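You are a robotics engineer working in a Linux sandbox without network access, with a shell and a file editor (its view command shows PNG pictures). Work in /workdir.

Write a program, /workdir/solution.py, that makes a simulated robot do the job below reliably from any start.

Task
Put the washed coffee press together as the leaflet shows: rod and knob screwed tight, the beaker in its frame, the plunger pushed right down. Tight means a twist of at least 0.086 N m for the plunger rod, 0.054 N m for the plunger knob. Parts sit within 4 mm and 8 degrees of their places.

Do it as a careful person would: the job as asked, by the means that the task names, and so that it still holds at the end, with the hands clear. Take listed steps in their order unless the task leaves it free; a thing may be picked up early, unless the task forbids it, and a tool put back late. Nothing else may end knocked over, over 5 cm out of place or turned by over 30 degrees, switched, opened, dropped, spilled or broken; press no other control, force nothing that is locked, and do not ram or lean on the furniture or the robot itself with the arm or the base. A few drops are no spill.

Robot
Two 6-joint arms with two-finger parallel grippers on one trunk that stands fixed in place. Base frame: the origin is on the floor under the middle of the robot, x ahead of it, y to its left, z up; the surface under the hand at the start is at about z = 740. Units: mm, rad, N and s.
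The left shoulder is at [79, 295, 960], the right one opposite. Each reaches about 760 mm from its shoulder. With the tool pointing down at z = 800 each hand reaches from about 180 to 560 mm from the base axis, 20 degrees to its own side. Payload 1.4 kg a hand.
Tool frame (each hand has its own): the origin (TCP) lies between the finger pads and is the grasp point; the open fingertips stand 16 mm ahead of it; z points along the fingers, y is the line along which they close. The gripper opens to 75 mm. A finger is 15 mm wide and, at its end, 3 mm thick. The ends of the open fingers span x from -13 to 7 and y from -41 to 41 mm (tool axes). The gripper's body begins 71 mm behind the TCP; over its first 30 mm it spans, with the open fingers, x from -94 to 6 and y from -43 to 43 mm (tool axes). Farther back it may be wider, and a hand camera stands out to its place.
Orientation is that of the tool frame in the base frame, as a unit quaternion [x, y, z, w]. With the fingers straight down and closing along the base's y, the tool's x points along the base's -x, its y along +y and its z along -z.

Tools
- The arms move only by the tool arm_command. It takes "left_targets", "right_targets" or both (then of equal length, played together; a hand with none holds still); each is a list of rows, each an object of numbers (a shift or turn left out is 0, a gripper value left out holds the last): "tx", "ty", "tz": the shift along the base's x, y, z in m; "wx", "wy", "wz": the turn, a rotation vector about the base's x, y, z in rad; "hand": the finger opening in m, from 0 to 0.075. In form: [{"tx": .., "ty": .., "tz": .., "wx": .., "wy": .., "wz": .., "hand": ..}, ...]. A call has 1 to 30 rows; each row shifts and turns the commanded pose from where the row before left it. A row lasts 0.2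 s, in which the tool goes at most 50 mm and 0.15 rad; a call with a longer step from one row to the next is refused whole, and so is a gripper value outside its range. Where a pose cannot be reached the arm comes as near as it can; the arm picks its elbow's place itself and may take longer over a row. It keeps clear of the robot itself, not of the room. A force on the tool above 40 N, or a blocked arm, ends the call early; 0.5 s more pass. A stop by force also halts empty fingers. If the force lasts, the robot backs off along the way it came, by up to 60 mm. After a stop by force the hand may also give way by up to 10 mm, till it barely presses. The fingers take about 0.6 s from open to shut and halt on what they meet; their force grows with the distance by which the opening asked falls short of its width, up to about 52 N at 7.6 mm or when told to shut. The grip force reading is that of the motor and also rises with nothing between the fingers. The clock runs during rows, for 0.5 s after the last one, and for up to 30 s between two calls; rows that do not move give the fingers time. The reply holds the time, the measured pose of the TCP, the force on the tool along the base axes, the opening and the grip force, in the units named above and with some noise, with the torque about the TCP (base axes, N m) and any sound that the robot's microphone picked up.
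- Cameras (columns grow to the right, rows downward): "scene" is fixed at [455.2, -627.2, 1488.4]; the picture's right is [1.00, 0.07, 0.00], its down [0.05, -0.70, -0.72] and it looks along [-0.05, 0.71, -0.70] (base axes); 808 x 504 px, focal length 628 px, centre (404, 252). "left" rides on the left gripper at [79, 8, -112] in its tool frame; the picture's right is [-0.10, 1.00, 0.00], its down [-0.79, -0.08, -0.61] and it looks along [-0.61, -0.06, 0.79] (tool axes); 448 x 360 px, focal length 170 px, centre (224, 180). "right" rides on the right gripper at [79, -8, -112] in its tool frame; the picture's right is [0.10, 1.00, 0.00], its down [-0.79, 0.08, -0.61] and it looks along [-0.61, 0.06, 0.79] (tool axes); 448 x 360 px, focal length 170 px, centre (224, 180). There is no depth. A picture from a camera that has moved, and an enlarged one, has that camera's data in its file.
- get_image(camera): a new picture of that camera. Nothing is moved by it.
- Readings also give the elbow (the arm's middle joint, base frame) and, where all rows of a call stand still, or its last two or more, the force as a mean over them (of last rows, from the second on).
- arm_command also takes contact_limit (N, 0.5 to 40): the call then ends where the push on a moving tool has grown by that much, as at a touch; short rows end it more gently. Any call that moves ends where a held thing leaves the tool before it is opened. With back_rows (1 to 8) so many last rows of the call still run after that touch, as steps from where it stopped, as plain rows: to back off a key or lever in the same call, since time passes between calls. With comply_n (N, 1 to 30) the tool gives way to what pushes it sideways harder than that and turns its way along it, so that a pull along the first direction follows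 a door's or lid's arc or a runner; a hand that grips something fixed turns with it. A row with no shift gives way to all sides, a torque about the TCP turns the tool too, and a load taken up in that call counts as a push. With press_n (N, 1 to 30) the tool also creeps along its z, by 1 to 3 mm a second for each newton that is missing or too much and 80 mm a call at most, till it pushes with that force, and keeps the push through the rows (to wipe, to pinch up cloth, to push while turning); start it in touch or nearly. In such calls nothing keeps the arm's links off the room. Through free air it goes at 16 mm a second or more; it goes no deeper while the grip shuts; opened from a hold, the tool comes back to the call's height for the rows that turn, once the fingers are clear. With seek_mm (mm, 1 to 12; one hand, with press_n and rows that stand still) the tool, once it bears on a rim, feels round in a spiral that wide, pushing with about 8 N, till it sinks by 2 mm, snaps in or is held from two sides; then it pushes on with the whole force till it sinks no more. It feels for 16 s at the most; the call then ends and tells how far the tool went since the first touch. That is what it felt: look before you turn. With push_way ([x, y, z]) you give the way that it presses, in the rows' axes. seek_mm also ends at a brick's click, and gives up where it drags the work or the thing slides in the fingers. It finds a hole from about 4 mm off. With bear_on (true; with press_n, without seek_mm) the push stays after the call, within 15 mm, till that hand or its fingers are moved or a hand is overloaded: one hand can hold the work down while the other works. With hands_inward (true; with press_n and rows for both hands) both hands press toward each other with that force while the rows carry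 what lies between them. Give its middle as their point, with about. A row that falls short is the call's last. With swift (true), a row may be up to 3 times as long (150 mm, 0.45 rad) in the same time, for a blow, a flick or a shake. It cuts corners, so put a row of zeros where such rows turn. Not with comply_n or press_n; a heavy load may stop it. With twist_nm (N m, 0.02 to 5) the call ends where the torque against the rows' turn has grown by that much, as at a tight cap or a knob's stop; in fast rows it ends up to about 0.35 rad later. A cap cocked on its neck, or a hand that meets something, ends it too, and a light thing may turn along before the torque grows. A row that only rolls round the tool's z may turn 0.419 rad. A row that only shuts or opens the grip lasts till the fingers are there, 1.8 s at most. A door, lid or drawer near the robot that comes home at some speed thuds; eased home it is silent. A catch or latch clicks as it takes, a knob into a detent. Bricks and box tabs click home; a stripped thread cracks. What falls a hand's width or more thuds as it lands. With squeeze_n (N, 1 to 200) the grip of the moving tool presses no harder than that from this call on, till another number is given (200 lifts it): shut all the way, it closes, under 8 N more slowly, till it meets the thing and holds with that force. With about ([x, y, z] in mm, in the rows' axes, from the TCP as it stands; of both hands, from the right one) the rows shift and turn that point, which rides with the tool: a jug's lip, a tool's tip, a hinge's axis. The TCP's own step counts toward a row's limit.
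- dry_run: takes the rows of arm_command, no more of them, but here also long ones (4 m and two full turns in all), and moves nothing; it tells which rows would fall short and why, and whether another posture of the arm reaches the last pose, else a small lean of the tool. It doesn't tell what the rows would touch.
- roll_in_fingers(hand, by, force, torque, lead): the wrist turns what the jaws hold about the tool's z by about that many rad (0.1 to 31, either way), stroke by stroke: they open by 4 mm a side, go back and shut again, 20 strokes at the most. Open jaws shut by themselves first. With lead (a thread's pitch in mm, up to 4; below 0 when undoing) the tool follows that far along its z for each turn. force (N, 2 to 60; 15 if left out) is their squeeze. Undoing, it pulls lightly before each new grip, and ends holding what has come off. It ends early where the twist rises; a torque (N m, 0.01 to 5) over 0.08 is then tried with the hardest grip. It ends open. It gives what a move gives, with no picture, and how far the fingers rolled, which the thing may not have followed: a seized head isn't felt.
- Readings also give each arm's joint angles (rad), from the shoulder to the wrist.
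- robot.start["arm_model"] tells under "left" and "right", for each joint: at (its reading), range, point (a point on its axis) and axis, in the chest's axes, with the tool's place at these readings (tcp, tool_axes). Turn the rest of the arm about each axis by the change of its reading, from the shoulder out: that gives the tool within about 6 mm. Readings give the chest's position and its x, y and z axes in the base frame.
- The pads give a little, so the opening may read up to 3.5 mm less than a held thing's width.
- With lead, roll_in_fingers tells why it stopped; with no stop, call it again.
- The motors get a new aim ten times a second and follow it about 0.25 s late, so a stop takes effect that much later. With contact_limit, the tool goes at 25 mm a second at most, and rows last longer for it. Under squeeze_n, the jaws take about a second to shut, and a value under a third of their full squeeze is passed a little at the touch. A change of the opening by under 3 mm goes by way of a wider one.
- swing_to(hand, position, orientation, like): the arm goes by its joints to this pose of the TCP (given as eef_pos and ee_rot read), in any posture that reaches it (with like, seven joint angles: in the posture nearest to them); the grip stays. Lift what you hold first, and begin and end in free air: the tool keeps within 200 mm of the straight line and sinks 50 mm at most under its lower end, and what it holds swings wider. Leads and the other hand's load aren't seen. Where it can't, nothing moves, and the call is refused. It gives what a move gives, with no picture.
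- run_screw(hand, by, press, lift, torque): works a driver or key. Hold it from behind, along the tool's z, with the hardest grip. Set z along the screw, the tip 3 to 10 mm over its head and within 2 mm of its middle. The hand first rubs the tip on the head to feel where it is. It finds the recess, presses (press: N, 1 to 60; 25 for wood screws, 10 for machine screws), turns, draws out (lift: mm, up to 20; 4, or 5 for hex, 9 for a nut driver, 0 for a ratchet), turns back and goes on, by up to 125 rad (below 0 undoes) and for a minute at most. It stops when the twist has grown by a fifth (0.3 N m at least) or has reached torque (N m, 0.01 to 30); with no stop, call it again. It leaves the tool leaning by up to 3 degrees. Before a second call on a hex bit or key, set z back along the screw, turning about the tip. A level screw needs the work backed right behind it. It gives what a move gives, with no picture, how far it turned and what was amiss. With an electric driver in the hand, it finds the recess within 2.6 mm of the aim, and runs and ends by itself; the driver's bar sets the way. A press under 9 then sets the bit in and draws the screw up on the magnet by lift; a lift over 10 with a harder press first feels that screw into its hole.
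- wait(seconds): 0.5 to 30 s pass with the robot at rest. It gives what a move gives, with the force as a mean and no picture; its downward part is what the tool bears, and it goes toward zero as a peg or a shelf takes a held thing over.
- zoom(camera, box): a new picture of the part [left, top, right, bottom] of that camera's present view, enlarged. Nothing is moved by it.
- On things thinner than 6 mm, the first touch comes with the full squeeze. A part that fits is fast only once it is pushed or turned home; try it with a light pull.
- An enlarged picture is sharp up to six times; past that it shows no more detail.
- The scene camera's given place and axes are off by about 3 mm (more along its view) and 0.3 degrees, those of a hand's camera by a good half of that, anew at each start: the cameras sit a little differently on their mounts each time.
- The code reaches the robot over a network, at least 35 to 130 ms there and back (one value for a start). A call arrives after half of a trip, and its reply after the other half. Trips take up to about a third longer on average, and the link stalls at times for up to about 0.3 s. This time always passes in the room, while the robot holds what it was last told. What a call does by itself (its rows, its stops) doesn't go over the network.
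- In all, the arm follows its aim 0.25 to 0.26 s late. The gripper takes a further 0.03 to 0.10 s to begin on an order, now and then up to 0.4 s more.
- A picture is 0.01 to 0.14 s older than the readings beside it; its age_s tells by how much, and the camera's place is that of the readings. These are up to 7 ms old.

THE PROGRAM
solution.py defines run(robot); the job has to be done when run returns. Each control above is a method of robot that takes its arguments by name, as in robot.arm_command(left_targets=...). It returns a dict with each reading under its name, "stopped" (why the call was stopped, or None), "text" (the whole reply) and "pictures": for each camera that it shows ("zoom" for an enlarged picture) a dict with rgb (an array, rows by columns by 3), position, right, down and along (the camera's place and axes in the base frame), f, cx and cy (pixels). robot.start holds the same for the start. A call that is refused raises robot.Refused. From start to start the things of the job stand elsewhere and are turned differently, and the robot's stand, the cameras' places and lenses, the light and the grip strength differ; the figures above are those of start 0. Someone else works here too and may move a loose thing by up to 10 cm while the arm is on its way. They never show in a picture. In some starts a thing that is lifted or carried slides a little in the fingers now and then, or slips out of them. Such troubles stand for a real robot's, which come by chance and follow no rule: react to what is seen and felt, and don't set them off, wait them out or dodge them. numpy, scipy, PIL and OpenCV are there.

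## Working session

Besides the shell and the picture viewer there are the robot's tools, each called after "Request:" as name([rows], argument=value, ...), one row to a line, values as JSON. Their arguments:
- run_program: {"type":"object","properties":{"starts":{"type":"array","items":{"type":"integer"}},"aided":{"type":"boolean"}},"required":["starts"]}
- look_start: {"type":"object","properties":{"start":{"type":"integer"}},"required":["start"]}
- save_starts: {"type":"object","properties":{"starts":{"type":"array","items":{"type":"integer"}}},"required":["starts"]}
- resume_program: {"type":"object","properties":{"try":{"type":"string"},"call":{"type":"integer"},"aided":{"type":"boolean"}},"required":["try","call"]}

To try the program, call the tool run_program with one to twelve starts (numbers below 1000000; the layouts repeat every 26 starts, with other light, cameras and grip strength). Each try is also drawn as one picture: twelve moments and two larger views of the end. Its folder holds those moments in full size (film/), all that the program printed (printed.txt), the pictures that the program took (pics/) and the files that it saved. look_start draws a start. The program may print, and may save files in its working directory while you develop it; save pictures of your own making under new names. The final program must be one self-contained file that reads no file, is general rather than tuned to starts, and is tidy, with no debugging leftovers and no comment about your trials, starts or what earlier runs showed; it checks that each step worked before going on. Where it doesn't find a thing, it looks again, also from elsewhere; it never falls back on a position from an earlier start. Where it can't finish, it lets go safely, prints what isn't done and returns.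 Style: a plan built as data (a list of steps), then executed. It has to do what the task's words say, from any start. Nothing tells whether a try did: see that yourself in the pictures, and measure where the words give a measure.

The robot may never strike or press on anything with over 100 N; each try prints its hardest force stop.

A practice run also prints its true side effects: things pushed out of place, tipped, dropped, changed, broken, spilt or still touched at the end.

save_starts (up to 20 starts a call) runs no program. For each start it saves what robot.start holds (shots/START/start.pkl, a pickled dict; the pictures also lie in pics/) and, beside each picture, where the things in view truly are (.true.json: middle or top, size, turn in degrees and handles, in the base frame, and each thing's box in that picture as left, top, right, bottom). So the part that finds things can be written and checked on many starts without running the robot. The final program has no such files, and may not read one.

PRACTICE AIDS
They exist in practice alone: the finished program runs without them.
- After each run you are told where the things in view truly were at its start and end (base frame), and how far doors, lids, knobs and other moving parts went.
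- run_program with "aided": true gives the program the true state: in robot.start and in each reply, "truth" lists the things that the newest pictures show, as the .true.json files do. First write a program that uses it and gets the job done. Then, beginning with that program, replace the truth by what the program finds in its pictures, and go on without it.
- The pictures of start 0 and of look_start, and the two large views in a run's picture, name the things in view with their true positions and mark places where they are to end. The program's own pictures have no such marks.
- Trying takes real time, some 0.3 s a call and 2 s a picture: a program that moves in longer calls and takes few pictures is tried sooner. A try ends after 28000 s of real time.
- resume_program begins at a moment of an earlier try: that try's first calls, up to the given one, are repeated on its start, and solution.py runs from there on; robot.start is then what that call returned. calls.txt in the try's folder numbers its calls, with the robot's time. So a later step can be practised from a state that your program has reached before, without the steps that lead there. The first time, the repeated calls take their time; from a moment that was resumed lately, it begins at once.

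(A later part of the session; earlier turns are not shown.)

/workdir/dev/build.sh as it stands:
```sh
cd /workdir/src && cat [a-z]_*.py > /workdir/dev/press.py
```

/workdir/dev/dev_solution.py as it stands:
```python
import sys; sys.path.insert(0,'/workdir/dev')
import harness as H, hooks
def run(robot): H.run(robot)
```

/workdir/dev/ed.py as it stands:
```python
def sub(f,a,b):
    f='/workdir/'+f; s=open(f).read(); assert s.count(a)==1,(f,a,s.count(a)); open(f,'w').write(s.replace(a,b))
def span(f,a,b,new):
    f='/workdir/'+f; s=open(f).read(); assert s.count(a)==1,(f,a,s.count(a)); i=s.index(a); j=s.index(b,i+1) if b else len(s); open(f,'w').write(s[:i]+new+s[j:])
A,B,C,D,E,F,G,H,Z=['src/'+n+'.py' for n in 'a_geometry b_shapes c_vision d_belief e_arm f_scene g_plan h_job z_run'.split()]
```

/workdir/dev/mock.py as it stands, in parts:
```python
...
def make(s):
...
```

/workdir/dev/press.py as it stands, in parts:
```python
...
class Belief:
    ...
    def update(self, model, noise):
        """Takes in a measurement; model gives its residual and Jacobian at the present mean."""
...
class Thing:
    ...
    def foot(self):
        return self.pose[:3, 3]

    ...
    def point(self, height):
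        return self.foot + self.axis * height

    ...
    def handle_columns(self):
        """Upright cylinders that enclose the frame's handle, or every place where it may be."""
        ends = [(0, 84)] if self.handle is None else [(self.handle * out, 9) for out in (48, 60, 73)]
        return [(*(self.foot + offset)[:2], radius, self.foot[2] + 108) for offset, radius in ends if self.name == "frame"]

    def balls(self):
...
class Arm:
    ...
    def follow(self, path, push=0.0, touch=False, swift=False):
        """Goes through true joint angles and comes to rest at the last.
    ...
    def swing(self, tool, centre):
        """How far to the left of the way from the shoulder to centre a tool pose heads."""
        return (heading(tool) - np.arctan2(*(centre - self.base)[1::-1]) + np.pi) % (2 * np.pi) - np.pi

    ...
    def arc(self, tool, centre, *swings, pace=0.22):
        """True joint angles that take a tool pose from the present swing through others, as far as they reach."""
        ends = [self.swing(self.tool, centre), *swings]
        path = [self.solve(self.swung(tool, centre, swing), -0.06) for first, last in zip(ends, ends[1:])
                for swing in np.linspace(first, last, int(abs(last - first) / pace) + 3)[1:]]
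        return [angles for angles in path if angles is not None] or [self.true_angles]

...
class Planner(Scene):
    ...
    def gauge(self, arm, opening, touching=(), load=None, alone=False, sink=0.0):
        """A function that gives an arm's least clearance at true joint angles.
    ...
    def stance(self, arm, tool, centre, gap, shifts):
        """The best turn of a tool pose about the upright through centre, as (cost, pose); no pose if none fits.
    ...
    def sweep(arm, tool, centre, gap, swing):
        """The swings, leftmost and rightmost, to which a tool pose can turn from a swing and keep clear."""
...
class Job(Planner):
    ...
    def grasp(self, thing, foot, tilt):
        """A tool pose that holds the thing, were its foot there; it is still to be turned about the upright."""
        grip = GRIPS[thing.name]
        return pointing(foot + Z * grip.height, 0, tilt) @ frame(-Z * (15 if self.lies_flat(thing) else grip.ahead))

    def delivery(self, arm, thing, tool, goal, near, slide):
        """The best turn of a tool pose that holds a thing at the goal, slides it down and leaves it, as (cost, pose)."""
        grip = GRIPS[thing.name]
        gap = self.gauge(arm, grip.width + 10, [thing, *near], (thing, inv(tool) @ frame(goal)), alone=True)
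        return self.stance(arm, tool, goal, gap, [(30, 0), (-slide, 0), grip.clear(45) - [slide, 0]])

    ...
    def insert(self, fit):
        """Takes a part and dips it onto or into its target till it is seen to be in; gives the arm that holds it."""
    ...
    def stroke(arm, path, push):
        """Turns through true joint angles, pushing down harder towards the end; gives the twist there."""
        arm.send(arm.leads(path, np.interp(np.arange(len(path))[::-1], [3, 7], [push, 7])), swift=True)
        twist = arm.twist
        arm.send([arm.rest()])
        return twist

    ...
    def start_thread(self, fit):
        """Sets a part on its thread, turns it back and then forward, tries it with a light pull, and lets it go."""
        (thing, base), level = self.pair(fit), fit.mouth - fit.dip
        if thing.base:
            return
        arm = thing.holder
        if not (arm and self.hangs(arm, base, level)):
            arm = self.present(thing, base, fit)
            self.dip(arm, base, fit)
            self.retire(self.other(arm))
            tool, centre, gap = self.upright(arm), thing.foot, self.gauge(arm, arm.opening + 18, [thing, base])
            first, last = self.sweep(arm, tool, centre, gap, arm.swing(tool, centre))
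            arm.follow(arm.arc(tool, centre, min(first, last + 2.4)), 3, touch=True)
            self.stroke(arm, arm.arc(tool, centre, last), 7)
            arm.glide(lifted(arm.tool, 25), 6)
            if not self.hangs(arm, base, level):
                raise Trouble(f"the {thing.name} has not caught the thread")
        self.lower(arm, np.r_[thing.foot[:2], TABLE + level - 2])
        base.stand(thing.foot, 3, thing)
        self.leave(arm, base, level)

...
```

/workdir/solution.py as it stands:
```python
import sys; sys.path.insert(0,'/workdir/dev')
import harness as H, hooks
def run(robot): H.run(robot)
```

```bash
cd /workdir/dev; python3 - <<'E'
from ed import *
sub(H,"""            first, last = self.sweep(arm, tool, centre, gap, arm.swing(tool, centre))
            arm.follow(arm.arc(tool, centre, min(first, last + 2.4)), 3, touch=True)
            self.stroke(arm, arm.arc(tool, centre, last), 7)
""","""            first, last = self.sweep(arm, tool, centre, gap, arm.swing(tool, centre))
            last = np.clip(first - 1.2, last, arm.swing(tool, centre))
            arm.follow(arm.arc(tool, centre, min(first, last + 1.6)), 3, touch=True)
            self.stroke(arm, arm.arc(tool, centre, last), 7)
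""")
E
sh build.sh; cat mock.py; cat > ../tmp/bk.py <<'E'
import sys; sys.path.insert(0,'/workdir/dev')
from mock import *
np.set_printoptions(precision=2,suppress=True,linewidth=200)
for s in eval(sys.argv[1]):
    job=make(s); T=job.things
    for n in T:
        if n not in('beaker','frame'): T[n].known=False
    b=T['beaker']; b.parts.update(lid=106,rod=10,knob=151); f=T['frame']; goal=f.point(73)
    print(s,b.foot,f.foot,f.handle)
    for arm in job.arms:
        for tilt in (1.26,1.22,1.18,1.14,1.1):
            gap=job.gauge(arm,75,[b],alone=True)
            c,p=job.stance(arm,job.grasp(b,b.foot,tilt),b.foot,gap,[(30,0),(0,55)])
            d,q=job.delivery(arm,b,job.grasp(b,goal,tilt),goal,[f],63)
            print('  ',arm.side,tilt,'%.2f %.2f'%(c,d),end=';')
        print()
E
python3 ../tmp/bk.py '[7,12,3,9,11]'
```

```text
"""Plans offline from true layouts, with an ideal robot."""
import pickle,glob,json,sys
import press as P; from press import *
from vis import true_base
SHORT={'cross plate':'cross','mesh disc':'mesh','spring plate':'spring'}
def layout(s):
    th={}
    for f in glob.glob(f'/workdir/shots/{s}/**/*.true.json',recursive=True):
        d=json.load(open(f)); th.update({t['name']:t for t in (d['things'] if isinstance(d,dict) else d)})
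    return th
class Fake:
    class Refused(Exception): pass
def make(s):
    r=Fake(); r.start=pickle.load(open(f'/workdir/shots/{s}/start.pkl','rb')); job=Job(r); th=layout(s)
    for n,t in job.things.items():
        t.put(frame([*true_base(th,SHORT.get(n,n))[:2],TABLE+t.shape.rest]),spread(.3,.1,.003)); t.merit=2
    a=np.radians(th['press frame']['yaw']); job.things['frame'].handle=np.array([np.cos(a),np.sin(a),0])
    job.seek=lambda *a:None; job.survey()
    for arm in job.arms: arm.note(arm.home)
    return job
7 [ 486. -180.  740.] [547.84 -34.32 740.  ] [-0.99 -0.12  0.  ]
   left 1.26 1.28 inf;   left 1.22 0.80 inf;   left 1.18 0.74 inf;   left 1.14 0.77 3.06;   left 1.1 0.78 2.32;
   right 1.26 1.67 inf;   right 1.22 0.95 inf;   right 1.18 0.75 inf;   right 1.14 0.73 3.01;   right 1.1 0.74 1.88;
12 [612. -94. 740.] [542.6 110.2 740. ] [-0.98 -0.19  0.  ]
   left 1.26 1.24 inf;   left 1.22 0.76 inf;   left 1.18 0.70 inf;   left 1.14 0.73 2.91;   left 1.1 0.74 2.14;
   right 1.26 1.24 inf;   right 1.22 0.76 inf;   right 1.18 0.70 inf;   right 1.14 0.73 2.97;   right 1.1 0.74 1.97;
3 [ 564. -132.  740.] [486.95  42.1  740.  ] [-0.41 -0.91  0.  ]
   left 1.26 1.88 3.89;   left 1.22 1.38 1.97;   left 1.18 1.30 1.58;   left 1.14 1.31 1.48;   left 1.1 1.30 1.44;
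   right 1.26 1.25 inf;   right 1.22 0.76 inf;   right 1.18 0.70 4.40;   right 1.14 0.73 2.54;   right 1.1 0.74 1.83;
9 [ 309. -273.  740.] [ 471.64 -268.77  740.  ] [-0.44  0.9   0.  ]
   left 1.26 1.24 inf;   left 1.22 0.76 inf;   left 1.18 0.70 3.88;   left 1.14 0.73 2.22;   left 1.1 0.74 1.63;
   right 1.26 inf 3.49;   right 1.22 inf 3.06;   right 1.18 inf 2.94;   right 1.14 inf 2.83;   right 1.1 inf 2.72;
11 [ 521. -210.  740.] [543.02 -61.62 740.  ] [-0.82  0.57  0.  ]
   left 1.26 1.24 inf;   left 1.22 0.76 inf;   left 1.18 0.70 inf;   left 1.14 0.73 2.22;   left 1.1 0.74 1.49;
   right 1.26 1.46 inf;   right 1.22 0.83 inf;   right 1.18 0.71 5.41;   right 1.14 0.73 3.72;   right 1.1 0.74 2.99;
```

```bash
cd /workdir/dev; python3 - <<'E'
from ed import *
sub(D,"""        ends = [(0, 84)] if self.handle is None else [(self.handle * out, 9) for out in (48, 60, 73)]
        return [(*(self.foot + offset)[:2], radius, self.foot[2] + 108) for offset, radius in ends if self.name == "frame"]
""","""        if self.name != "frame":
            return []
        if self.handle is None:
            return [(*self.foot[:2], 84, self.foot[2] + 107)]
        return [(*(self.foot + self.handle * out)[:2], 8, self.foot[2] + top) for out, top in ((48, 99), (60, 107), (73, 101))]
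""")
E
sh build.sh; sed -i 's/(1.26,1.22,1.18,1.14,1.1)/(1.26,1.22,1.18)/' ../tmp/bk.py; python3 ../tmp/bk.py '[7,12,3,9,11]'; (timeout 3000 python3 sim.py '[0,1,2]' > ../tmp/sim.txt 2>&1 &) ; cp dev_solution.py ../solution.py
```

```text
7 [ 486. -180.  740.] [547.84 -34.32 740.  ] [-0.99 -0.12  0.  ]
   left 1.26 1.28 3.60;   left 1.22 0.80 2.66;   left 1.18 0.74 2.29;
   right 1.26 1.67 4.05;   right 1.22 0.95 2.29;   right 1.18 0.75 1.76;
12 [612. -94. 740.] [542.6 110.2 740. ] [-0.98 -0.19  0.  ]
   left 1.26 1.24 3.48;   left 1.22 0.76 2.47;   left 1.18 0.70 2.09;
   right 1.26 1.24 3.81;   right 1.22 0.76 2.35;   right 1.18 0.70 1.87;
3 [ 564. -132.  740.] [486.95  42.1  740.  ] [-0.41 -0.91  0.  ]
   left 1.26 1.88 3.03;   left 1.22 1.38 1.97;   left 1.18 1.30 1.58;
   right 1.26 1.25 3.02;   right 1.22 0.76 2.11;   right 1.18 0.70 1.76;
9 [ 309. -273.  740.] [ 471.64 -268.77  740.  ] [-0.44  0.9   0.  ]
   left 1.26 1.24 2.55;   left 1.22 0.76 1.70;   left 1.18 0.70 1.40;
   right 1.26 inf 3.28;   right 1.22 inf 3.00;   right 1.18 inf 2.88;
11 [ 521. -210.  740.] [543.02 -61.62 740.  ] [-0.82  0.57  0.  ]
   left 1.26 1.24 2.68;   left 1.22 0.76 1.73;   left 1.18 0.70 1.38;
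   right 1.26 1.46 4.33;   right 1.22 0.83 3.44;   right 1.18 0.71 3.05;
```

```bash
cd /workdir; for i in $(seq 57); do grep -q " of " tmp/sim.txt && break; sleep 10; done; cat tmp/sim.txt
```

```text
39 of 39
```

Request:
run_program(starts=[0,2,3,5,6,7,8,12])

```text
start 0: the program ran to its end; ended at 1245 s after 680 calls; force stops 0; side effects: none; picture: runs/033_start0/film.png
truly, at the start (base frame, mm): cross plate middle [410.0, -49.0, 749.0], turned -40.0 degrees; mesh disc middle [283.0, 26.0, 759.0], turned -48.0 degrees; spring plate middle [354.0, 90.0, 760.0], turned -48.0 degrees; press lid middle [450.0, -192.0, 759.0], turned 143.0 degrees; glass beaker middle [654.0, 23.0, 799.0], turned 171.0 degrees; press frame middle [494.0, 72.0, 793.0], turned 39.0 degrees; plunger rod middle [413.0, 143.0, 822.0], turned -138.0 degrees; plunger knob middle [494.0, -112.0, 752.0], turned 78.0 degrees; drying board middle [343.0, 80.0, 749.0], turned -48.0 degrees; leaflet middle [549.0, 326.0, 873.0], turned -49.0 degrees; pizza box lid flap middle [182.0, 292.0, 741.0], turned to 0.0 degrees (shut 90.0, open 0.0); pizza box left lid wing middle [181.0, 447.0, 741.0], turned to 0.0 degrees (shut 90.0, open 0.0); pizza box lid middle [101.0, 372.0, 741.0], turned to 0.0 degrees (shut 90.0, open 0.0)
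truly, at the end (base frame, mm): cross plate middle [472.0, 54.0, 758.0], turned -28.0 degrees; mesh disc middle [471.0, 53.0, 752.0], turned -60.0 degrees; spring plate middle [472.0, 54.0, 754.0], turned -38.0 degrees; press lid middle [472.0, 54.0, 871.0], turned 162.0 degrees; glass beaker middle [472.0, 54.0, 805.0], turned -173.0 degrees; press frame middle [489.0, 67.0, 793.0], turned 38.0 degrees; plunger rod middle [472.0, 54.0, 830.0], turned -158.0 degrees; plunger knob middle [472.0, 54.0, 909.0], turned 84.0 degrees; pizza box lid flap middle [182.0, 292.0, 741.0], turned to 0.0 degrees (shut 90.0, open 0.0); leaflet middle [549.0, 326.0, 873.0], turned -49.0 degrees; pizza box left lid wing middle [181.0, 447.0, 741.0], turned to 0.0 degrees (shut 90.0, open 0.0); pizza box lid middle [101.0, 372.0, 741.0], turned to 0.0 degrees (shut 90.0, open 0.0); drying board middle [343.0, 80.0, 749.0], turned -48.0 degrees
truly, parts that move: pizza box lid flap turns from 90 (shut) to 0 (open) degrees: 0 at the start, 0 to 0 on the way, 0 at the end; pizza box left lid wing turns from 90 (shut) to 0 (open) degrees: 0 at the start, 0 to 0 on the way, 0 at the end; pizza box lid turns from 90 (shut) to 0 (open) degrees: 0 at the start, 0 to 0 on the way, 0 at the end

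start 2: the program ran to its end; ended at 1381 s after 745 calls; force stops 0; side effects: none; picture: runs/033_start2/film.png
truly, at the start (base frame, mm): cross plate middle [309.0, -169.0, 749.0], turned 162.0 degrees; mesh disc middle [347.0, -23.0, 759.0], turned -76.0 degrees; spring plate middle [439.0, 0.0, 760.0], turned -76.0 degrees; press lid middle [329.0, -351.0, 759.0], turned -73.0 degrees; glass beaker middle [460.0, -315.0, 799.0], turned 28.0 degrees; press frame middle [508.0, -183.0, 793.0], turned 178.0 degrees; plunger rod middle [517.0, 19.0, 822.0], turned -166.0 degrees; plunger knob middle [384.0, -118.0, 752.0], turned -70.0 degrees; drying board middle [425.0, -4.0, 749.0], turned -76.0 degrees; pizza box lid flap middle [435.0, 227.0, 741.0], turned to 0.0 degrees (shut 90.0, open 0.0); tea towel middle [386.0, -557.0, 757.0]; pizza box right lid wing middle [326.0, 337.0, 741.0], turned to 0.0 degrees (shut 90.0, open 0.0); pizza box lid middle [435.0, 341.0, 741.0], turned to 0.0 degrees (shut 90.0, open 0.0)
truly, at the end (base frame, mm): cross plate middle [511.0, -141.0, 758.0], turned 84.0 degrees; mesh disc middle [511.0, -141.0, 752.0], turned -170.0 degrees; spring plate middle [511.0, -141.0, 754.0], turned -131.0 degrees; press lid middle [511.0, -141.0, 871.0], turned -88.0 degrees; glass beaker middle [511.0, -141.0, 805.0], turned 85.0 degrees; press frame middle [492.0, -152.0, 793.0], turned -150.0 degrees; plunger rod middle [511.0, -141.0, 830.0], turned 72.0 degrees; plunger knob middle [511.0, -141.0, 909.0], turned -135.0 degrees; pizza box right lid wing middle [326.0, 337.0, 741.0], turned to 0.0 degrees (shut 90.0, open 0.0); pizza box lid middle [435.0, 341.0, 741.0], turned to 0.0 degrees (shut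 90.0, open 0.0); pizza box lid flap middle [435.0, 227.0, 741.0], turned to 0.0 degrees (shut 90.0, open 0.0); pizza box right back ear middle [317.0, 460.0, 741.0], turned to 0.0 degrees (shut 90.0, open 0.0); pizza box back wall middle [435.0, 459.0, 741.0], turned to -0.0 degrees (shut 90.0, open 0.0); pizza box left lid wing middle [544.0, 337.0, 741.0], turned to 0.0 degrees (shut 90.0, open 0.0); tea towel middle [386.0, -557.0, 757.0]; pizza box right side middle [317.0, 581.0, 741.0], turned to 0.0 degrees (shut 90.0, open 0.0)
truly, parts that move: pizza box lid flap turns from 90 (shut) to 0 (open) degrees: 0 at the start, 0 to 0 on the way, 0 at the end; pizza box right lid wing turns from 90 (shut) to 0 (open) degrees: 0 at the start, 0 to 0 on the way, 0 at the end; pizza box lid turns from 90 (shut) to 0 (open) degrees: 0 at the start, 0 to 0 on the way, 0 at the end; pizza box left lid wing turns from 90 (shut) to 0 (open) degrees: 0 at the start, 0 to 0 on the way, 0 at the end; pizza box right back ear turns from 90 (shut) to 0 (open) degrees: 0 at the start, 0 to 0 on the way, 0 at the end; pizza box back wall turns from 90 (shut) to 0 (open) degrees: -0 at the start, -0 to -0 on the way, -0 at the end; pizza box right side turns from 90 (shut) to 0 (open) degrees: 0 at the start, 0 to 0 on the way, 0 at the end; pizza box left back ear turns from 90 (shut) to 0 (open) degrees: 0 at the start, 0 to 0 on the way, 0 at the end

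start 3: the program ran to its end; ended at 1030 s after 545 calls; force stops 0; side effects: none; picture: runs/033_start3/film.png
truly, at the start (base frame, mm): cross plate middle [355.0, 7.0, 749.0], turned 165.0 degrees; mesh disc middle [407.0, 212.0, 759.0], turned -90.0 degrees; spring plate middle [502.0, 212.0, 760.0], turned -90.0 degrees; press lid middle [285.0, -102.0, 759.0], turned 25.0 degrees; glass beaker middle [564.0, -132.0, 799.0], turned -16.0 degrees; press frame middle [478.0, 22.0, 793.0], turned -114.0 degrees; plunger rod middle [582.0, 213.0, 822.0], turned -180.0 degrees; plunger knob middle [435.0, -187.0, 752.0], turned -163.0 degrees; tea towel middle [386.0, -407.0, 757.0]; drying board middle [487.0, 212.0, 749.0], turned -90.0 degrees; pizza box lid flap middle [435.0, 377.0, 741.0], turned to 0.0 degrees (shut 90.0, open 0.0); pizza box right lid wing middle [326.0, 487.0, 741.0], turned to 0.0 degrees (shut 90.0, open 0.0); yellow napkin middle [627.0, -411.0, 755.0]; pizza box lid middle [435.0, 491.0, 741.0], turned to 0.0 degrees (shut 90.0, open 0.0)
truly, at the end (base frame, mm): cross plate middle [478.0, 33.0, 758.0], turned -107.0 degrees; mesh disc middle [478.0, 32.0, 752.0], turned -6.0 degrees; spring plate middle [477.0, 33.0, 754.0], turned -36.0 degrees; press lid middle [478.0, 33.0, 871.0], turned 24.0 degrees; glass beaker middle [478.0, 33.0, 805.0], turned 16.0 degrees; press frame middle [476.0, 11.0, 793.0], turned -98.0 degrees; plunger rod middle [478.0, 33.0, 830.0], turned -113.0 degrees; plunger knob middle [478.0, 33.0, 909.0], turned -149.0 degrees; tea towel middle [386.0, -407.0, 757.0]; pizza box lid flap middle [435.0, 377.0, 741.0], turned to 0.0 degrees (shut 90.0, open 0.0); pizza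 box right lid wing middle [326.0, 487.0, 741.0], turned to 0.0 degrees (shut 90.0, open 0.0); drying board middle [486.0, 212.0, 749.0], turned -90.0 degrees; pizza box lid middle [435.0, 491.0, 741.0], turned to 0.0 degrees (shut 90.0, open 0.0); pizza box right back ear middle [318.0, 610.0, 741.0], turned to 0.0 degrees (shut 90.0, open 0.0); pizza box left lid wing middle [544.0, 487.0, 741.0], turned to 0.0 degrees (shut 90.0, open 0.0); pizza box back wall middle [435.0, 609.0, 741.0], turned to -0.0 degrees (shut 90.0, open 0.0)
truly, parts that move: pizza box lid flap turns from 90 (shut) to 0 (open) degrees: 0 at the start, 0 to 0 on the way, 0 at the end; pizza box right lid wing turns from 90 (shut) to 0 (open) degrees: 0 at the start, 0 to 0 on the way, 0 at the end; pizza box lid turns from 90 (shut) to 0 (open) degrees: 0 at the start, 0 to 0 on the way, 0 at the end; pizza box right back ear turns from 90 (shut) to 0 (open) degrees: 0 at the start, 0 to 0 on the way, 0 at the end; pizza box left lid wing turns from 90 (shut) to 0 (open) degrees: 0 at the start, 0 to 0 on the way, 0 at the end; pizza box back wall turns from 90 (shut) to 0 (open) degrees: -0 at the start, -0 to -0 on the way, -0 at the end; pizza box left back ear turns from 90 (shut) to 0 (open) degrees: 0 at the start, 0 to 0 on the way, 0 at the end

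start 5: the program ran to its end; ended at 1100 s after 553 calls; force stops 0; side effects: none; picture: runs/033_start5/film.png
truly, at the start (base frame, mm): cross plate middle [378.0, -125.0, 749.0], turned -112.0 degrees; mesh disc middle [351.0, 108.0, 759.0], turned -97.0 degrees; spring plate middle [445.0, 96.0, 760.0], turned -97.0 degrees; press lid middle [550.0, -265.0, 759.0], turned -90.0 degrees; glass beaker middle [425.0, -286.0, 799.0], turned -107.0 degrees; press frame middle [501.0, -120.0, 793.0], turned -109.0 degrees; plunger rod middle [525.0, 85.0, 822.0], turned 173.0 degrees; plunger knob middle [282.0, -234.0, 752.0], turned -18.0 degrees; tea towel middle [386.0, -507.0, 757.0]; drying board middle [431.0, 97.0, 749.0], turned -97.0 degrees; pizza box lid flap middle [435.0, 277.0, 741.0], turned to 0.0 degrees (shut 90.0, open 0.0); pizza box right lid wing middle [326.0, 387.0, 741.0], turned to 0.0 degrees (shut 90.0, open 0.0); pizza box lid middle [435.0, 391.0, 741.0], turned to 0.0 degrees (shut 90.0, open 0.0)
truly, at the end (base frame, mm): cross plate middle [501.0, -94.0, 758.0], turned 76.0 degrees; mesh disc middle [501.0, -94.0, 752.0], turned 33.0 degrees; spring plate middle [501.0, -95.0, 754.0], turned 26.0 degrees; press lid middle [501.0, -94.0, 871.0], turned -94.0 degrees; glass beaker middle [501.0, -94.0, 805.0], turned -103.0 degrees; press frame middle [503.0, -115.0, 793.0], turned -81.0 degrees; plunger rod middle [501.0, -94.0, 830.0], turned -71.0 degrees; plunger knob middle [501.0, -94.0, 909.0], turned -64.0 degrees; pizza box right lid wing middle [326.0, 387.0, 741.0], turned to 0.0 degrees (shut 90.0, open 0.0); pizza box lid flap middle [435.0, 277.0, 741.0], turned to 0.0 degrees (shut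 90.0, open 0.0); pizza box lid middle [435.0, 391.0, 741.0], turned to 0.0 degrees (shut 90.0, open 0.0); tea towel middle [386.0, -507.0, 757.0]; pizza box right back ear middle [317.0, 510.0, 741.0], turned to 0.0 degrees (shut 90.0, open 0.0); drying board middle [430.0, 98.0, 749.0], turned -97.0 degrees; pizza box back wall middle [435.0, 509.0, 741.0], turned to -0.0 degrees (shut 90.0, open 0.0); pizza box left lid wing middle [544.0, 387.0, 741.0], turned to 0.0 degrees (shut 90.0, open 0.0)
truly, parts that move: pizza box lid flap turns from 90 (shut) to 0 (open) degrees: 0 at the start, 0 to 0 on the way, 0 at the end; pizza box right lid wing turns from 90 (shut) to 0 (open) degrees: 0 at the start, 0 to 0 on the way, 0 at the end; pizza box lid turns from 90 (shut) to 0 (open) degrees: 0 at the start, 0 to 0 on the way, 0 at the end; pizza box left lid wing turns from 90 (shut) to 0 (open) degrees: 0 at the start, 0 to 0 on the way, 0 at the end; pizza box right back ear turns from 90 (shut) to 0 (open) degrees: 0 at the start, 0 to 0 on the way, 0 at the end; pizza box back wall turns from 90 (shut) to 0 (open) degrees: -0 at the start, -0 to -0 on the way, -0 at the end; pizza box right side turns from 90 (shut) to 0 (open) degrees: 0 at the start, 0 to 0 on the way, 0 at the end; pizza box left back ear turns from 90 (shut) to 0 (open) degrees: 0 at the start, 0 to 0 on the way, 0 at the end

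start 6: the program ran to its end; ended at 1096 s after 597 calls; force stops 0; side effects: none; picture: runs/033_start6/film.png
truly, at the start (base frame, mm): cross plate middle [387.0, -87.0, 749.0], turned -26.0 degrees; mesh disc middle [342.0, 64.0, 759.0], turned -84.0 degrees; spring plate middle [436.0, 74.0, 760.0], turned -84.0 degrees; press lid middle [346.0, -229.0, 759.0], turned 143.0 degrees; glass beaker middle [492.0, -310.0, 799.0], turned 55.0 degrees; press frame middle [485.0, -119.0, 793.0], turned -88.0 degrees; plunger rod middle [516.0, 81.0, 822.0], turned -174.0 degrees; plunger knob middle [344.0, -322.0, 752.0], turned 110.0 degrees; drying board middle [421.0, 72.0, 749.0], turned -84.0 degrees; pizza box lid flap middle [435.0, 228.0, 741.0], turned to 0.0 degrees (shut 90.0, open 0.0); pizza box right lid wing middle [326.0, 338.0, 741.0], turned to 0.0 degrees (shut 90.0, open 0.0); pizza box lid middle [435.0, 341.0, 741.0], turned to 0.0 degrees (shut 90.0, open 0.0)
truly, at the end (base frame, mm): cross plate middle [476.0, -95.0, 758.0], turned -52.0 degrees; mesh disc middle [476.0, -95.0, 752.0], turned -99.0 degrees; spring plate middle [476.0, -94.0, 754.0], turned -172.0 degrees; press lid middle [476.0, -95.0, 871.0], turned 137.0 degrees; glass beaker middle [476.0, -94.0, 805.0], turned 86.0 degrees; press frame middle [484.0, -115.0, 793.0], turned -67.0 degrees; plunger rod middle [476.0, -95.0, 830.0], turned 112.0 degrees; plunger knob middle [476.0, -95.0, 909.0], turned 117.0 degrees; pizza box right lid wing middle [326.0, 338.0, 741.0], turned to 0.0 degrees (shut 90.0, open 0.0); pizza box lid middle [435.0, 341.0, 741.0], turned to 0.0 degrees (shut 90.0, open 0.0); pizza box right back ear middle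 [317.0, 460.0, 741.0], turned to 0.0 degrees (shut 90.0, open 0.0); pizza box lid flap middle [435.0, 228.0, 741.0], turned to 0.0 degrees (shut 90.0, open 0.0); pizza box back wall middle [435.0, 459.0, 741.0], turned to -0.0 degrees (shut 90.0, open 0.0); tea towel middle [387.0, -557.0, 757.0]; pizza box left lid wing middle [544.0, 338.0, 741.0], turned to 0.0 degrees (shut 90.0, open 0.0); drying board middle [421.0, 72.0, 749.0], turned -84.0 degrees
truly, parts that move: pizza box lid flap turns from 90 (shut) to 0 (open) degrees: 0 at the start, 0 to 0 on the way, 0 at the end; pizza box right lid wing turns from 90 (shut) to 0 (open) degrees: 0 at the start, 0 to 0 on the way, 0 at the end; pizza box lid turns from 90 (shut) to 0 (open) degrees: 0 at the start, 0 to 0 on the way, 0 at the end; pizza box left lid wing turns from 90 (shut) to 0 (open) degrees: 0 at the start, 0 to 0 on the way, 0 at the end; pizza box right back ear turns from 90 (shut) to 0 (open) degrees: 0 at the start, 0 to 0 on the way, 0 at the end; pizza box back wall turns from 90 (shut) to 0 (open) degrees: -0 at the start, -0 to -0 on the way, -0 at the end; pizza box right side turns from 90 (shut) to 0 (open) degrees: 0 at the start, 0 to 0 on the way, 0 at the end; pizza box left back ear turns from 90 (shut) to 0 (open) degrees: 0 at the start, 0 to 0 on the way, 0 at the end

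start 7: the program ran to its end; ended at 1139 s after 559 calls; force stops 0; side effects: none; picture: runs/033_start7/film.png
truly, at the start (base frame, mm): cross plate middle [533.0, 59.0, 749.0], turned 79.0 degrees; mesh disc middle [411.0, 187.0, 759.0], turned -72.0 degrees; spring plate middle [501.0, 217.0, 760.0], turned -72.0 degrees; press lid middle [339.0, -18.0, 759.0], turned -12.0 degrees; glass beaker middle [486.0, -180.0, 799.0], turned -85.0 degrees; press frame middle [526.0, -37.0, 793.0], turned -173.0 degrees; plunger rod middle [576.0, 242.0, 822.0], turned -162.0 degrees; plunger knob middle [328.0, -106.0, 752.0], turned 116.0 degrees; tea towel middle [436.0, -407.0, 757.0]; drying board middle [486.0, 212.0, 749.0], turned -72.0 degrees; pizza box lid flap middle [485.0, 377.0, 741.0], turned to 0.0 degrees (shut 90.0, open 0.0); pizza box right lid wing middle [376.0, 487.0, 741.0], turned to 0.0 degrees (shut 90.0, open 0.0)
truly, at the end (base frame, mm): cross plate middle [539.0, -41.0, 758.0], turned -116.0 degrees; mesh disc middle [539.0, -41.0, 752.0], turned 6.0 degrees; spring plate middle [540.0, -41.0, 754.0], turned 17.0 degrees; press lid middle [539.0, -41.0, 871.0], turned -24.0 degrees; glass beaker middle [539.0, -41.0, 805.0], turned -64.0 degrees; press frame middle [517.0, -40.0, 793.0], turned 179.0 degrees; plunger rod middle [539.0, -41.0, 830.0], turned -59.0 degrees; plunger knob middle [539.0, -41.0, 909.0], turned 94.0 degrees; tea towel middle [436.0, -407.0, 757.0]; pizza box right lid wing middle [376.0, 487.0, 741.0], turned to 0.0 degrees (shut 90.0, open 0.0); drying board middle [486.0, 212.0, 749.0], turned -71.0 degrees; pizza box lid flap middle [485.0, 377.0, 741.0], turned to 0.0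 degrees (shut 90.0, open 0.0); pizza box lid middle [485.0, 491.0, 741.0], turned to 0.0 degrees (shut 90.0, open 0.0); pizza box right back ear middle [368.0, 610.0, 741.0], turned to 0.0 degrees (shut 90.0, open 0.0)
truly, parts that move: pizza box lid flap turns from 90 (shut) to 0 (open) degrees: 0 at the start, 0 to 0 on the way, 0 at the end; pizza box right lid wing turns from 90 (shut) to 0 (open) degrees: 0 at the start, 0 to 0 on the way, 0 at the end; pizza box lid turns from 90 (shut) to 0 (open) degrees: 0 at the start, 0 to 0 on the way, 0 at the end; pizza box right back ear turns from 90 (shut) to 0 (open) degrees: 0 at the start, 0 to 0 on the way, 0 at the end; pizza box left lid wing turns from 90 (shut) to 0 (open) degrees: 0 at the start, 0 to 0 on the way, 0 at the end; pizza box back wall turns from 90 (shut) to 0 (open) degrees: -0 at the start, -0 to -0 on the way, -0 at the end; pizza box left back ear turns from 90 (shut) to 0 (open) degrees: 0 at the start, 0 to 0 on the way, 0 at the end

start 8: the program ran to its end; ended at 1010 s after 532 calls; force stops 0; side effects: none; picture: runs/033_start8/film.png
truly, at the start (base frame, mm): cross plate middle [437.0, 20.0, 749.0], turned -20.0 degrees; mesh disc middle [445.0, 174.0, 759.0], turned -72.0 degrees; spring plate middle [536.0, 202.0, 760.0], turned -72.0 degrees; press lid middle [593.0, 29.0, 759.0], turned 166.0 degrees; glass beaker middle [479.0, -200.0, 799.0], turned -26.0 degrees; press frame middle [600.0, -95.0, 793.0], turned 172.0 degrees; plunger rod middle [612.0, 227.0, 822.0], turned -162.0 degrees; plunger knob middle [494.0, -57.0, 752.0], turned 128.0 degrees; pizza box right lid wing middle [426.0, 487.0, 741.0], turned to 0.0 degrees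 (shut 90.0, open 0.0); pizza box right back ear middle [418.0, 610.0, 741.0], turned to 0.0 degrees (shut 90.0, open 0.0); pizza box lid middle [535.0, 491.0, 741.0], turned to 0.0 degrees (shut 90.0, open 0.0); pizza box lid flap middle [535.0, 377.0, 741.0], turned to 0.0 degrees (shut 90.0, open 0.0); tea towel middle [486.0, -407.0, 757.0]; pizza box right side middle [417.0, 731.0, 741.0], turned to 0.0 degrees (shut 90.0, open 0.0); pizza box back wall middle [535.0, 609.0, 741.0], turned to -0.0 degrees (shut 90.0, open 0.0)
truly, at the end (base frame, mm): cross plate middle [614.0, -89.0, 758.0], turned -172.0 degrees; mesh disc middle [614.0, -88.0, 752.0], turned 88.0 degrees; press lid middle [613.0, -88.0, 871.0], turned 173.0 degrees; glass beaker middle [614.0, -88.0, 805.0], turned 22.0 degrees; press frame middle [593.0, -89.0, 793.0], turned -175.0 degrees; plunger rod middle [614.0, -89.0, 830.0], turned -8.0 degrees; plunger knob middle [614.0, -89.0, 909.0], turned 111.0 degrees; tea towel middle [486.0, -407.0, 757.0]; pizza box right lid wing middle [426.0, 487.0, 741.0], turned to 0.0 degrees (shut 90.0, open 0.0); drying board middle [522.0, 198.0, 749.0], turned -72.0 degrees; pizza box lid flap middle [535.0, 377.0, 741.0], turned to 0.0 degrees (shut 90.0, open 0.0); pizza box lid middle [535.0, 491.0, 741.0], turned to 0.0 degrees (shut 90.0, open 0.0); pizza box right back ear middle [418.0, 610.0, 741.0], turned to 0.0 degrees (shut 90.0, open 0.0)
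truly, parts that move: pizza box right lid wing turns from 90 (shut) to 0 (open) degrees: 0 at the start, 0 to 0 on the way, 0 at the end; pizza box right back ear turns from 90 (shut) to 0 (open) degrees: 0 at the start, 0 to 0 on the way, 0 at the end; pizza box lid turns from 90 (shut) to 0 (open) degrees: 0 at the start, 0 to 0 on the way, 0 at the end; pizza box lid flap turns from 90 (shut) to 0 (open) degrees: 0 at the start, 0 to 0 on the way, 0 at the end; pizza box right side turns from 90 (shut) to 0 (open) degrees: 0 at the start, 0 to 0 on the way, 0 at the end; pizza box back wall turns from 90 (shut) to 0 (open) degrees: -0 at the start, -0 to -0 on the way, -0 at the end; pizza box left lid wing turns from 90 (shut) to 0 (open) degrees: 0 at the start, 0 to 0 on the way, 0 at the end; pizza box left back ear turns from 90 (shut) to 0 (open) degrees: 0 at the start, 0 to 0 on the way, 0 at the end

start 12: the program ran to its end; ended at 1184 s after 631 calls; force stops 0; side effects: none; picture: runs/033_start12/film.png
truly, at the start (base frame, mm): cross plate middle [445.0, -4.0, 749.0], turned -100.0 degrees; mesh disc middle [401.0, 264.0, 759.0], turned -95.0 degrees; spring plate middle [495.0, 255.0, 760.0], turned -95.0 degrees; press lid middle [372.0, 103.0, 759.0], turned 150.0 degrees; glass beaker middle [612.0, -94.0, 799.0], turned 126.0 degrees; press frame middle [521.0, 106.0, 793.0], turned -169.0 degrees; plunger rod middle [575.0, 248.0, 822.0], turned 175.0 degrees; plunger knob middle [331.0, -139.0, 752.0], turned -130.0 degrees; drying board middle [481.0, 257.0, 749.0], turned -95.0 degrees; pizza box lid flap middle [485.0, 427.0, 741.0], turned to 0.0 degrees (shut 90.0, open 0.0); pizza box right lid wing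 middle [376.0, 537.0, 741.0], turned to 0.0 degrees (shut 90.0, open 0.0); pizza box lid middle [485.0, 541.0, 741.0], turned to 0.0 degrees (shut 90.0, open 0.0); tea towel middle [436.0, -357.0, 757.0]
truly, at the end (base frame, mm): cross plate middle [534.0, 102.0, 758.0], turned -106.0 degrees; mesh disc middle [534.0, 102.0, 752.0], turned -144.0 degrees; spring plate middle [534.0, 102.0, 754.0], turned -135.0 degrees; press lid middle [534.0, 102.0, 871.0], turned 111.0 degrees; glass beaker middle [534.0, 102.0, 805.0], turned 126.0 degrees; press frame middle [512.0, 104.0, 793.0], turned 176.0 degrees; plunger rod middle [534.0, 102.0, 830.0], turned 122.0 degrees; plunger knob middle [534.0, 102.0, 909.0], turned -162.0 degrees; tea towel middle [436.0, -357.0, 757.0]; drying board middle [480.0, 256.0, 749.0], turned -96.0 degrees; pizza box lid flap middle [485.0, 427.0, 741.0], turned to 0.0 degrees (shut 90.0, open 0.0); pizza box right lid wing middle [376.0, 537.0, 741.0], turned to 0.0 degrees (shut 90.0, open 0.0); pizza box lid middle [485.0, 541.0, 741.0], turned to 0.0 degrees (shut 90.0, open 0.0)
truly, parts that move: pizza box lid flap turns from 90 (shut) to 0 (open) degrees: 0 at the start, 0 to 0 on the way, 0 at the end; pizza box right lid wing turns from 90 (shut) to 0 (open) degrees: 0 at the start, 0 to 0 on the way, 0 at the end; pizza box lid turns from 90 (shut) to 0 (open) degrees: 0 at the start, 0 to 0 on the way, 0 at the end; pizza box left lid wing turns from 90 (shut) to 0 (open) degrees: 0 at the start, 0 to 0 on the way, 0 at the end; pizza box right back ear turns from 90 (shut) to 0 (open) degrees: 0 at the start, 0 to 0 on the way, 0 at the end; pizza box back wall turns from 90 (shut) to 0 (open) degrees: -0 at the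 start, -0 to -0 on the way, -0 at the end; pizza box left back ear turns from 90 (shut) to 0 (open) degrees: 0 at the start, 0 to 0 on the way, 0 at the end
```

```bash
cd /workdir; cat > dev/sm.sh <<'E'
#!/bin/sh
# sm.sh RUN : one summary a start
for d in /workdir/runs/$1_start*; do echo "== ${d##*/} $(cat $d/printed.txt | tr '\n' ' ' | cut -c1-200)"
awk '/STEP/{st=$3} /TROUBLE|GIVE|FAIL|RELOC|TEXT|STOP/{print "  s" st, $0} ' $d/log.txt | sed -E "s/'_run_module_as_main', |'_run_code', |'<module>', //g" | cut -c1-150
awk '/STEP/{st=$3; if(st==5||st==8) printf "\n  %s:", st==5?"rod":"knob"} /stroke/{if(st==5||st==8) printf " %s/%s", lv, substr($5,2)} /level/{lv=$5} /hangs/{h=h " " $3} /wiggle/{w=w " s" st} /slid/{s=s " " $4} /level (plunger|beaker|lid|mesh|spring)/{l=l " " $(NF>7&&($3=="mesh"||$3=="spring")?6:5)} END{print "\n  hangs" h, "| wiggle" w, "| slid" s, "| levels" l}' $d/log.txt | sed 1d
done
E
chmod +x dev/sm.sh; dev/sm.sh 033
```

```text
== 033_start0 
  s5 [264] TROUBLE the rod is not seen on its thread ['tighten']
  s5 [303] TROUBLE the rod is not seen on its thread ['tighten']
  rod: 12.8/.07 12.9/.07 12.7/.07 12.2/.07 11.8/.09 11.3/.07 10.8/.08 10.3/.08 9.7/.06 9.1/.09 8.4/.07 8.0/.20
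  knob: 151.1/.08 150.6/.10 150.3/.13 150.0/.08 149.8/.05 149.4/.09 149.0/.05 148.6/.07 148.2/.08 147.8/.07 147.5/.09 147.1/.24
  hangs True True | wiggle | slid slide 49.4 -7.1 9.9 | levels 2.0 3.3 13.4 3.0 1.8 4.9
== 033_start12 
  s9 [499] TROUBLE lost sight of the plunger ['sink_plunger', 'insert', 'entered', 'watch']
  rod: 13.5/.10 13.6/.11 13.3/.12 12.9/.12 12.4/.09 11.8/.07 11.3/.07 10.9/.06 10.2/.11 9.8/.09 9.0/.11 8.4/.27
  knob: 151.3/.10 150.9/.09 150.5/.10 150.3/.08 150.0/.08 149.6/.09 149.3/.08 149.0/.11 148.5/.10 148.2/.09 147.9/.10 147.6/.20
  hangs True True | wiggle s9 s9 | slid slide 50.2 1.2 6.1 | levels 2.3 3.2 12.8 3.0 1.9 4.7
== 033_start2 
  s7 [327]   TEXT left hand out of reach, approached as far as the arm can: row 5 (row 5: the arm would meet the robot's body; short by 19.0 mm and 0.
  s7 [327] TROUBLE something is in the way of the left arm ['start_thread', 'present', 'post', 'travel', 'follow']
  s7 [335]   TEXT left hand out of reach, approached as far as the arm can: row 2 (row 2: joint 4 at its end (1 is at the shoulder); short by 19.0 mm 
  s7 [335] TROUBLE something is in the way of the left arm ['recover', 'seek', 'travel', 'follow']
  s7 [338]   TEXT left hand out of reach, approached as far as the arm can: row 1 (row 1: joint 4 at its end (1 is at the shoulder); short by 31.0 mm 
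  s7 [339] TROUBLE something is in the way of the left arm ['start_thread', 'present', 'retire', 'follow']
  s7 [340]   TEXT left hand out of reach, approached as far as the arm can: row 2 (row 2: joint 4 at its end (1 is at the shoulder); short by 34.0 mm 
  s7 [347]   TEXT left hand out of reach, approached as far as the arm can: row 2 (row 2: the arm would meet the robot's body; short by 18.0 mm and 0.
  s7 [347] TROUBLE something is in the way of the left arm ['recover', 'seek', 'travel', 'follow']
  s7 [350]   TEXT left hand out of reach, approached as far as the arm can: row 1 (row 1: joint 4 at its end (1 is at the shoulder); short by 43.0 mm 
  s7 [351] TROUBLE something is in the way of the left arm ['start_thread', 'present', 'retire', 'follow']
  s7 [352]   TEXT left hand out of reach, approached as far as the arm can: row 2 (row 2: joint 4 at its end (1 is at the shoulder); short by 34.0 mm 
  s7 [359]   TEXT left hand out of reach, approached as far as the arm can: row 1 (row 1: the arm would meet the robot's body; short by 7.0 mm and 0.0
  s7 [359] TROUBLE something is in the way of the left arm ['recover', 'seek', 'travel', 'follow']
  s7 [362]   TEXT left hand out of reach, approached as far as the arm can: row 1 (row 1: joint 4 at its end (1 is at the shoulder); short by 44.0 mm 
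  s7 [363] TROUBLE something is in the way of the left arm ['start_thread', 'present', 'retire', 'follow']
  s10 [576] TROUBLE something is in the way of the left arm ['stack', 'insert', 'present', 'pick', 'close_on', 'glide', 'follow']
  s10 [586] STOP stopped in row 4 (left hand): the arm was blocked; the commanded pose is now the measured one
  s10 [586]   TEXT left hand out of reach, approached as far as the arm can: row 3 (row 3: the arm would meet the other arm; short by 4.0 mm and 0.0 r
  s10 [586] TROUBLE the left arm stopped in row 4 (left hand): the arm was blocked; the commanded pose is now the measured one ['recover', 'seek', 're
  s10 [597] TROUBLE something is in the way of the left arm ['stack', 'insert', 'dip', 'align', 'glide', 'follow']
  s10 [688] TROUBLE lost sight of the frame ['stack', 'insert', 'dip', 'align', 'watch']
  rod: 12.9/.06 12.5/.05 11.9/.07 11.6/.06 11.0/.10 10.7/.06 10.2/.08 9.7/.06 9.2/.04 8.8/.06 8.2/.06 7.7/.18
  knob: 151.1/.04 150.8/.07 150.6/.04 150.3/.06 150.0/.07 149.8/.08 149.4/.05 149.1/.06 148.6/.07 148.2/.08 148.0/.06 147.6/.07 147.3/.18
  hangs True False False False False True | wiggle s9 s10 | slid slide 48.3 1.3 10.0 | levels 2.1 3.2 12.4 1.4 6.6
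== 033_start3 
  s6 [275] RELOCATE lid
  rod: 12.8/.11 12.3/.07 11.8/.05 11.3/.09 10.7/.04 10.2/.08 9.7/.07 9.1/.04 8.6/.07 8.0/.07 7.4/.02 6.9/.18 6.4/.18 6.9/.13 6.6/.14 6.7/.21
  knob: 151.1/.04 150.6/.04 150.3/.06 150.1/.05 149.6/.02 149.1/.06 148.8/.06 148.4/.06 148.0/.07 147.6/.02 147.3/.07 146.8/.20
  hangs True True | wiggle s9 | slid slide 49.3 2.5 7.3 | levels 3.1 3.4 11.8 1.6 4.9
== 033_start5 
  s6 [286] RELOCATE lid
  s10 [504] TROUBLE something is in the way of the left arm ['stack', 'insert', 'present', 'pick', 'close_on', 'glide', 'follow']
  rod: 13.3/.10 13.3/.04 13.0/.10 12.7/.09 12.2/.08 11.7/.08 11.3/.07 10.8/.10 10.3/.10 9.8/.06 9.3/.08 8.6/.23 8.0/.21
  knob: 151.3/.04 151.0/.06 150.9/.06 150.6/0.01 150.3/.05 149.8/.04 149.4/.04 149.1/.05 148.8/.07 148.4/.06 148.2/.07 147.8/.16
  hangs True True | wiggle s9 | slid slide 48.4 3.6 4.8 | levels 2.9 3.2 10.3 3.0 1.8 6.3
== 033_start6 
  s1 [32] RELOCATE cross plate
  s10 [493] TROUBLE something is in the way of the left arm ['stack', 'insert', 'present', 'pick', 'close_on', 'glide', 'follow']
  s10 [548] TROUBLE could not line the beaker up ['stack', 'insert', 'dip', 'align']
  rod: 13.4/.07 13.4/.07 13.2/.06 12.8/.06 12.3/.11 11.9/.07 11.3/.08 10.8/.08 10.2/.08 9.8/.09 9.0/.12 8.5/.27
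  knob: 151.5/.10 151.1/.11 150.8/.11 150.6/.10 150.3/.11 150.1/.12 149.6/.08 149.3/.10 149.1/.08 148.7/.11 148.2/.11 147.8/.22
  hangs True True | wiggle s9 | slid slide 47.6 -0.7 7.7 | levels 2.1 3.0 13.7 1.4 4.7
== 033_start7 
  s6 [294] RELOCATE lid
  rod: 12.6/.07 12.5/.08 12.5/.07 12.3/.08 12.1/.08 11.0/.02 10.8/.06 10.0/.06 9.8/.05 9.3/.07 9.3/.09 8.5/.25 7.9/.23
  knob: 151.6/.09 151.6/.07 151.1/.04 150.6/.06 150.3/.05 150.0/.05 149.6/.05 149.3/.07 148.8/.06 148.4/.05 147.9/.06 147.6/.19
  hangs True True | wiggle s9 | slid slide 49.9 3.3 8.0 | levels 2.0 3.3 11.0 1.6 5.3
== 033_start8 
  rod: 13.7/.10 13.6/.12 13.3/.08 12.8/.08 12.3/.07 11.8/.09 11.3/.13 10.8/.08 10.3/.13 9.8/.14 9.3/.10 8.6/.23 8.0/.26
  knob: 151.5/.07 151.2/.09 151.0/.07 150.6/.08 150.4/.09 149.9/.08 149.5/.07 149.1/.07 148.8/.09 148.5/.10 148.1/.12 147.6/.24
  hangs True True | wiggle | slid slide 49.6 2.7 7.3 | levels 2.9 3.0 16.7 13.6 1.0 6.1
```

```bash
cd /workdir; ls; wc -l src/*.py; cat solution.py; ls tries 2>/dev/null | tail -20
```

```text
dev
pics
runs
shots
solution.py
src
src_old1
src_old2
src_old3
src_old4
start0
tmp
  134 src/a_geometry.py
   91 src/b_shapes.py
  205 src/c_vision.py
  146 src/d_belief.py
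  248 src/e_arm.py
  176 src/f_scene.py
  207 src/g_plan.py
  517 src/h_job.py
   35 src/z_run.py
 1759 total
import sys; sys.path.insert(0,'/workdir/dev')
import harness as H, hooks
def run(robot): H.run(robot)
```

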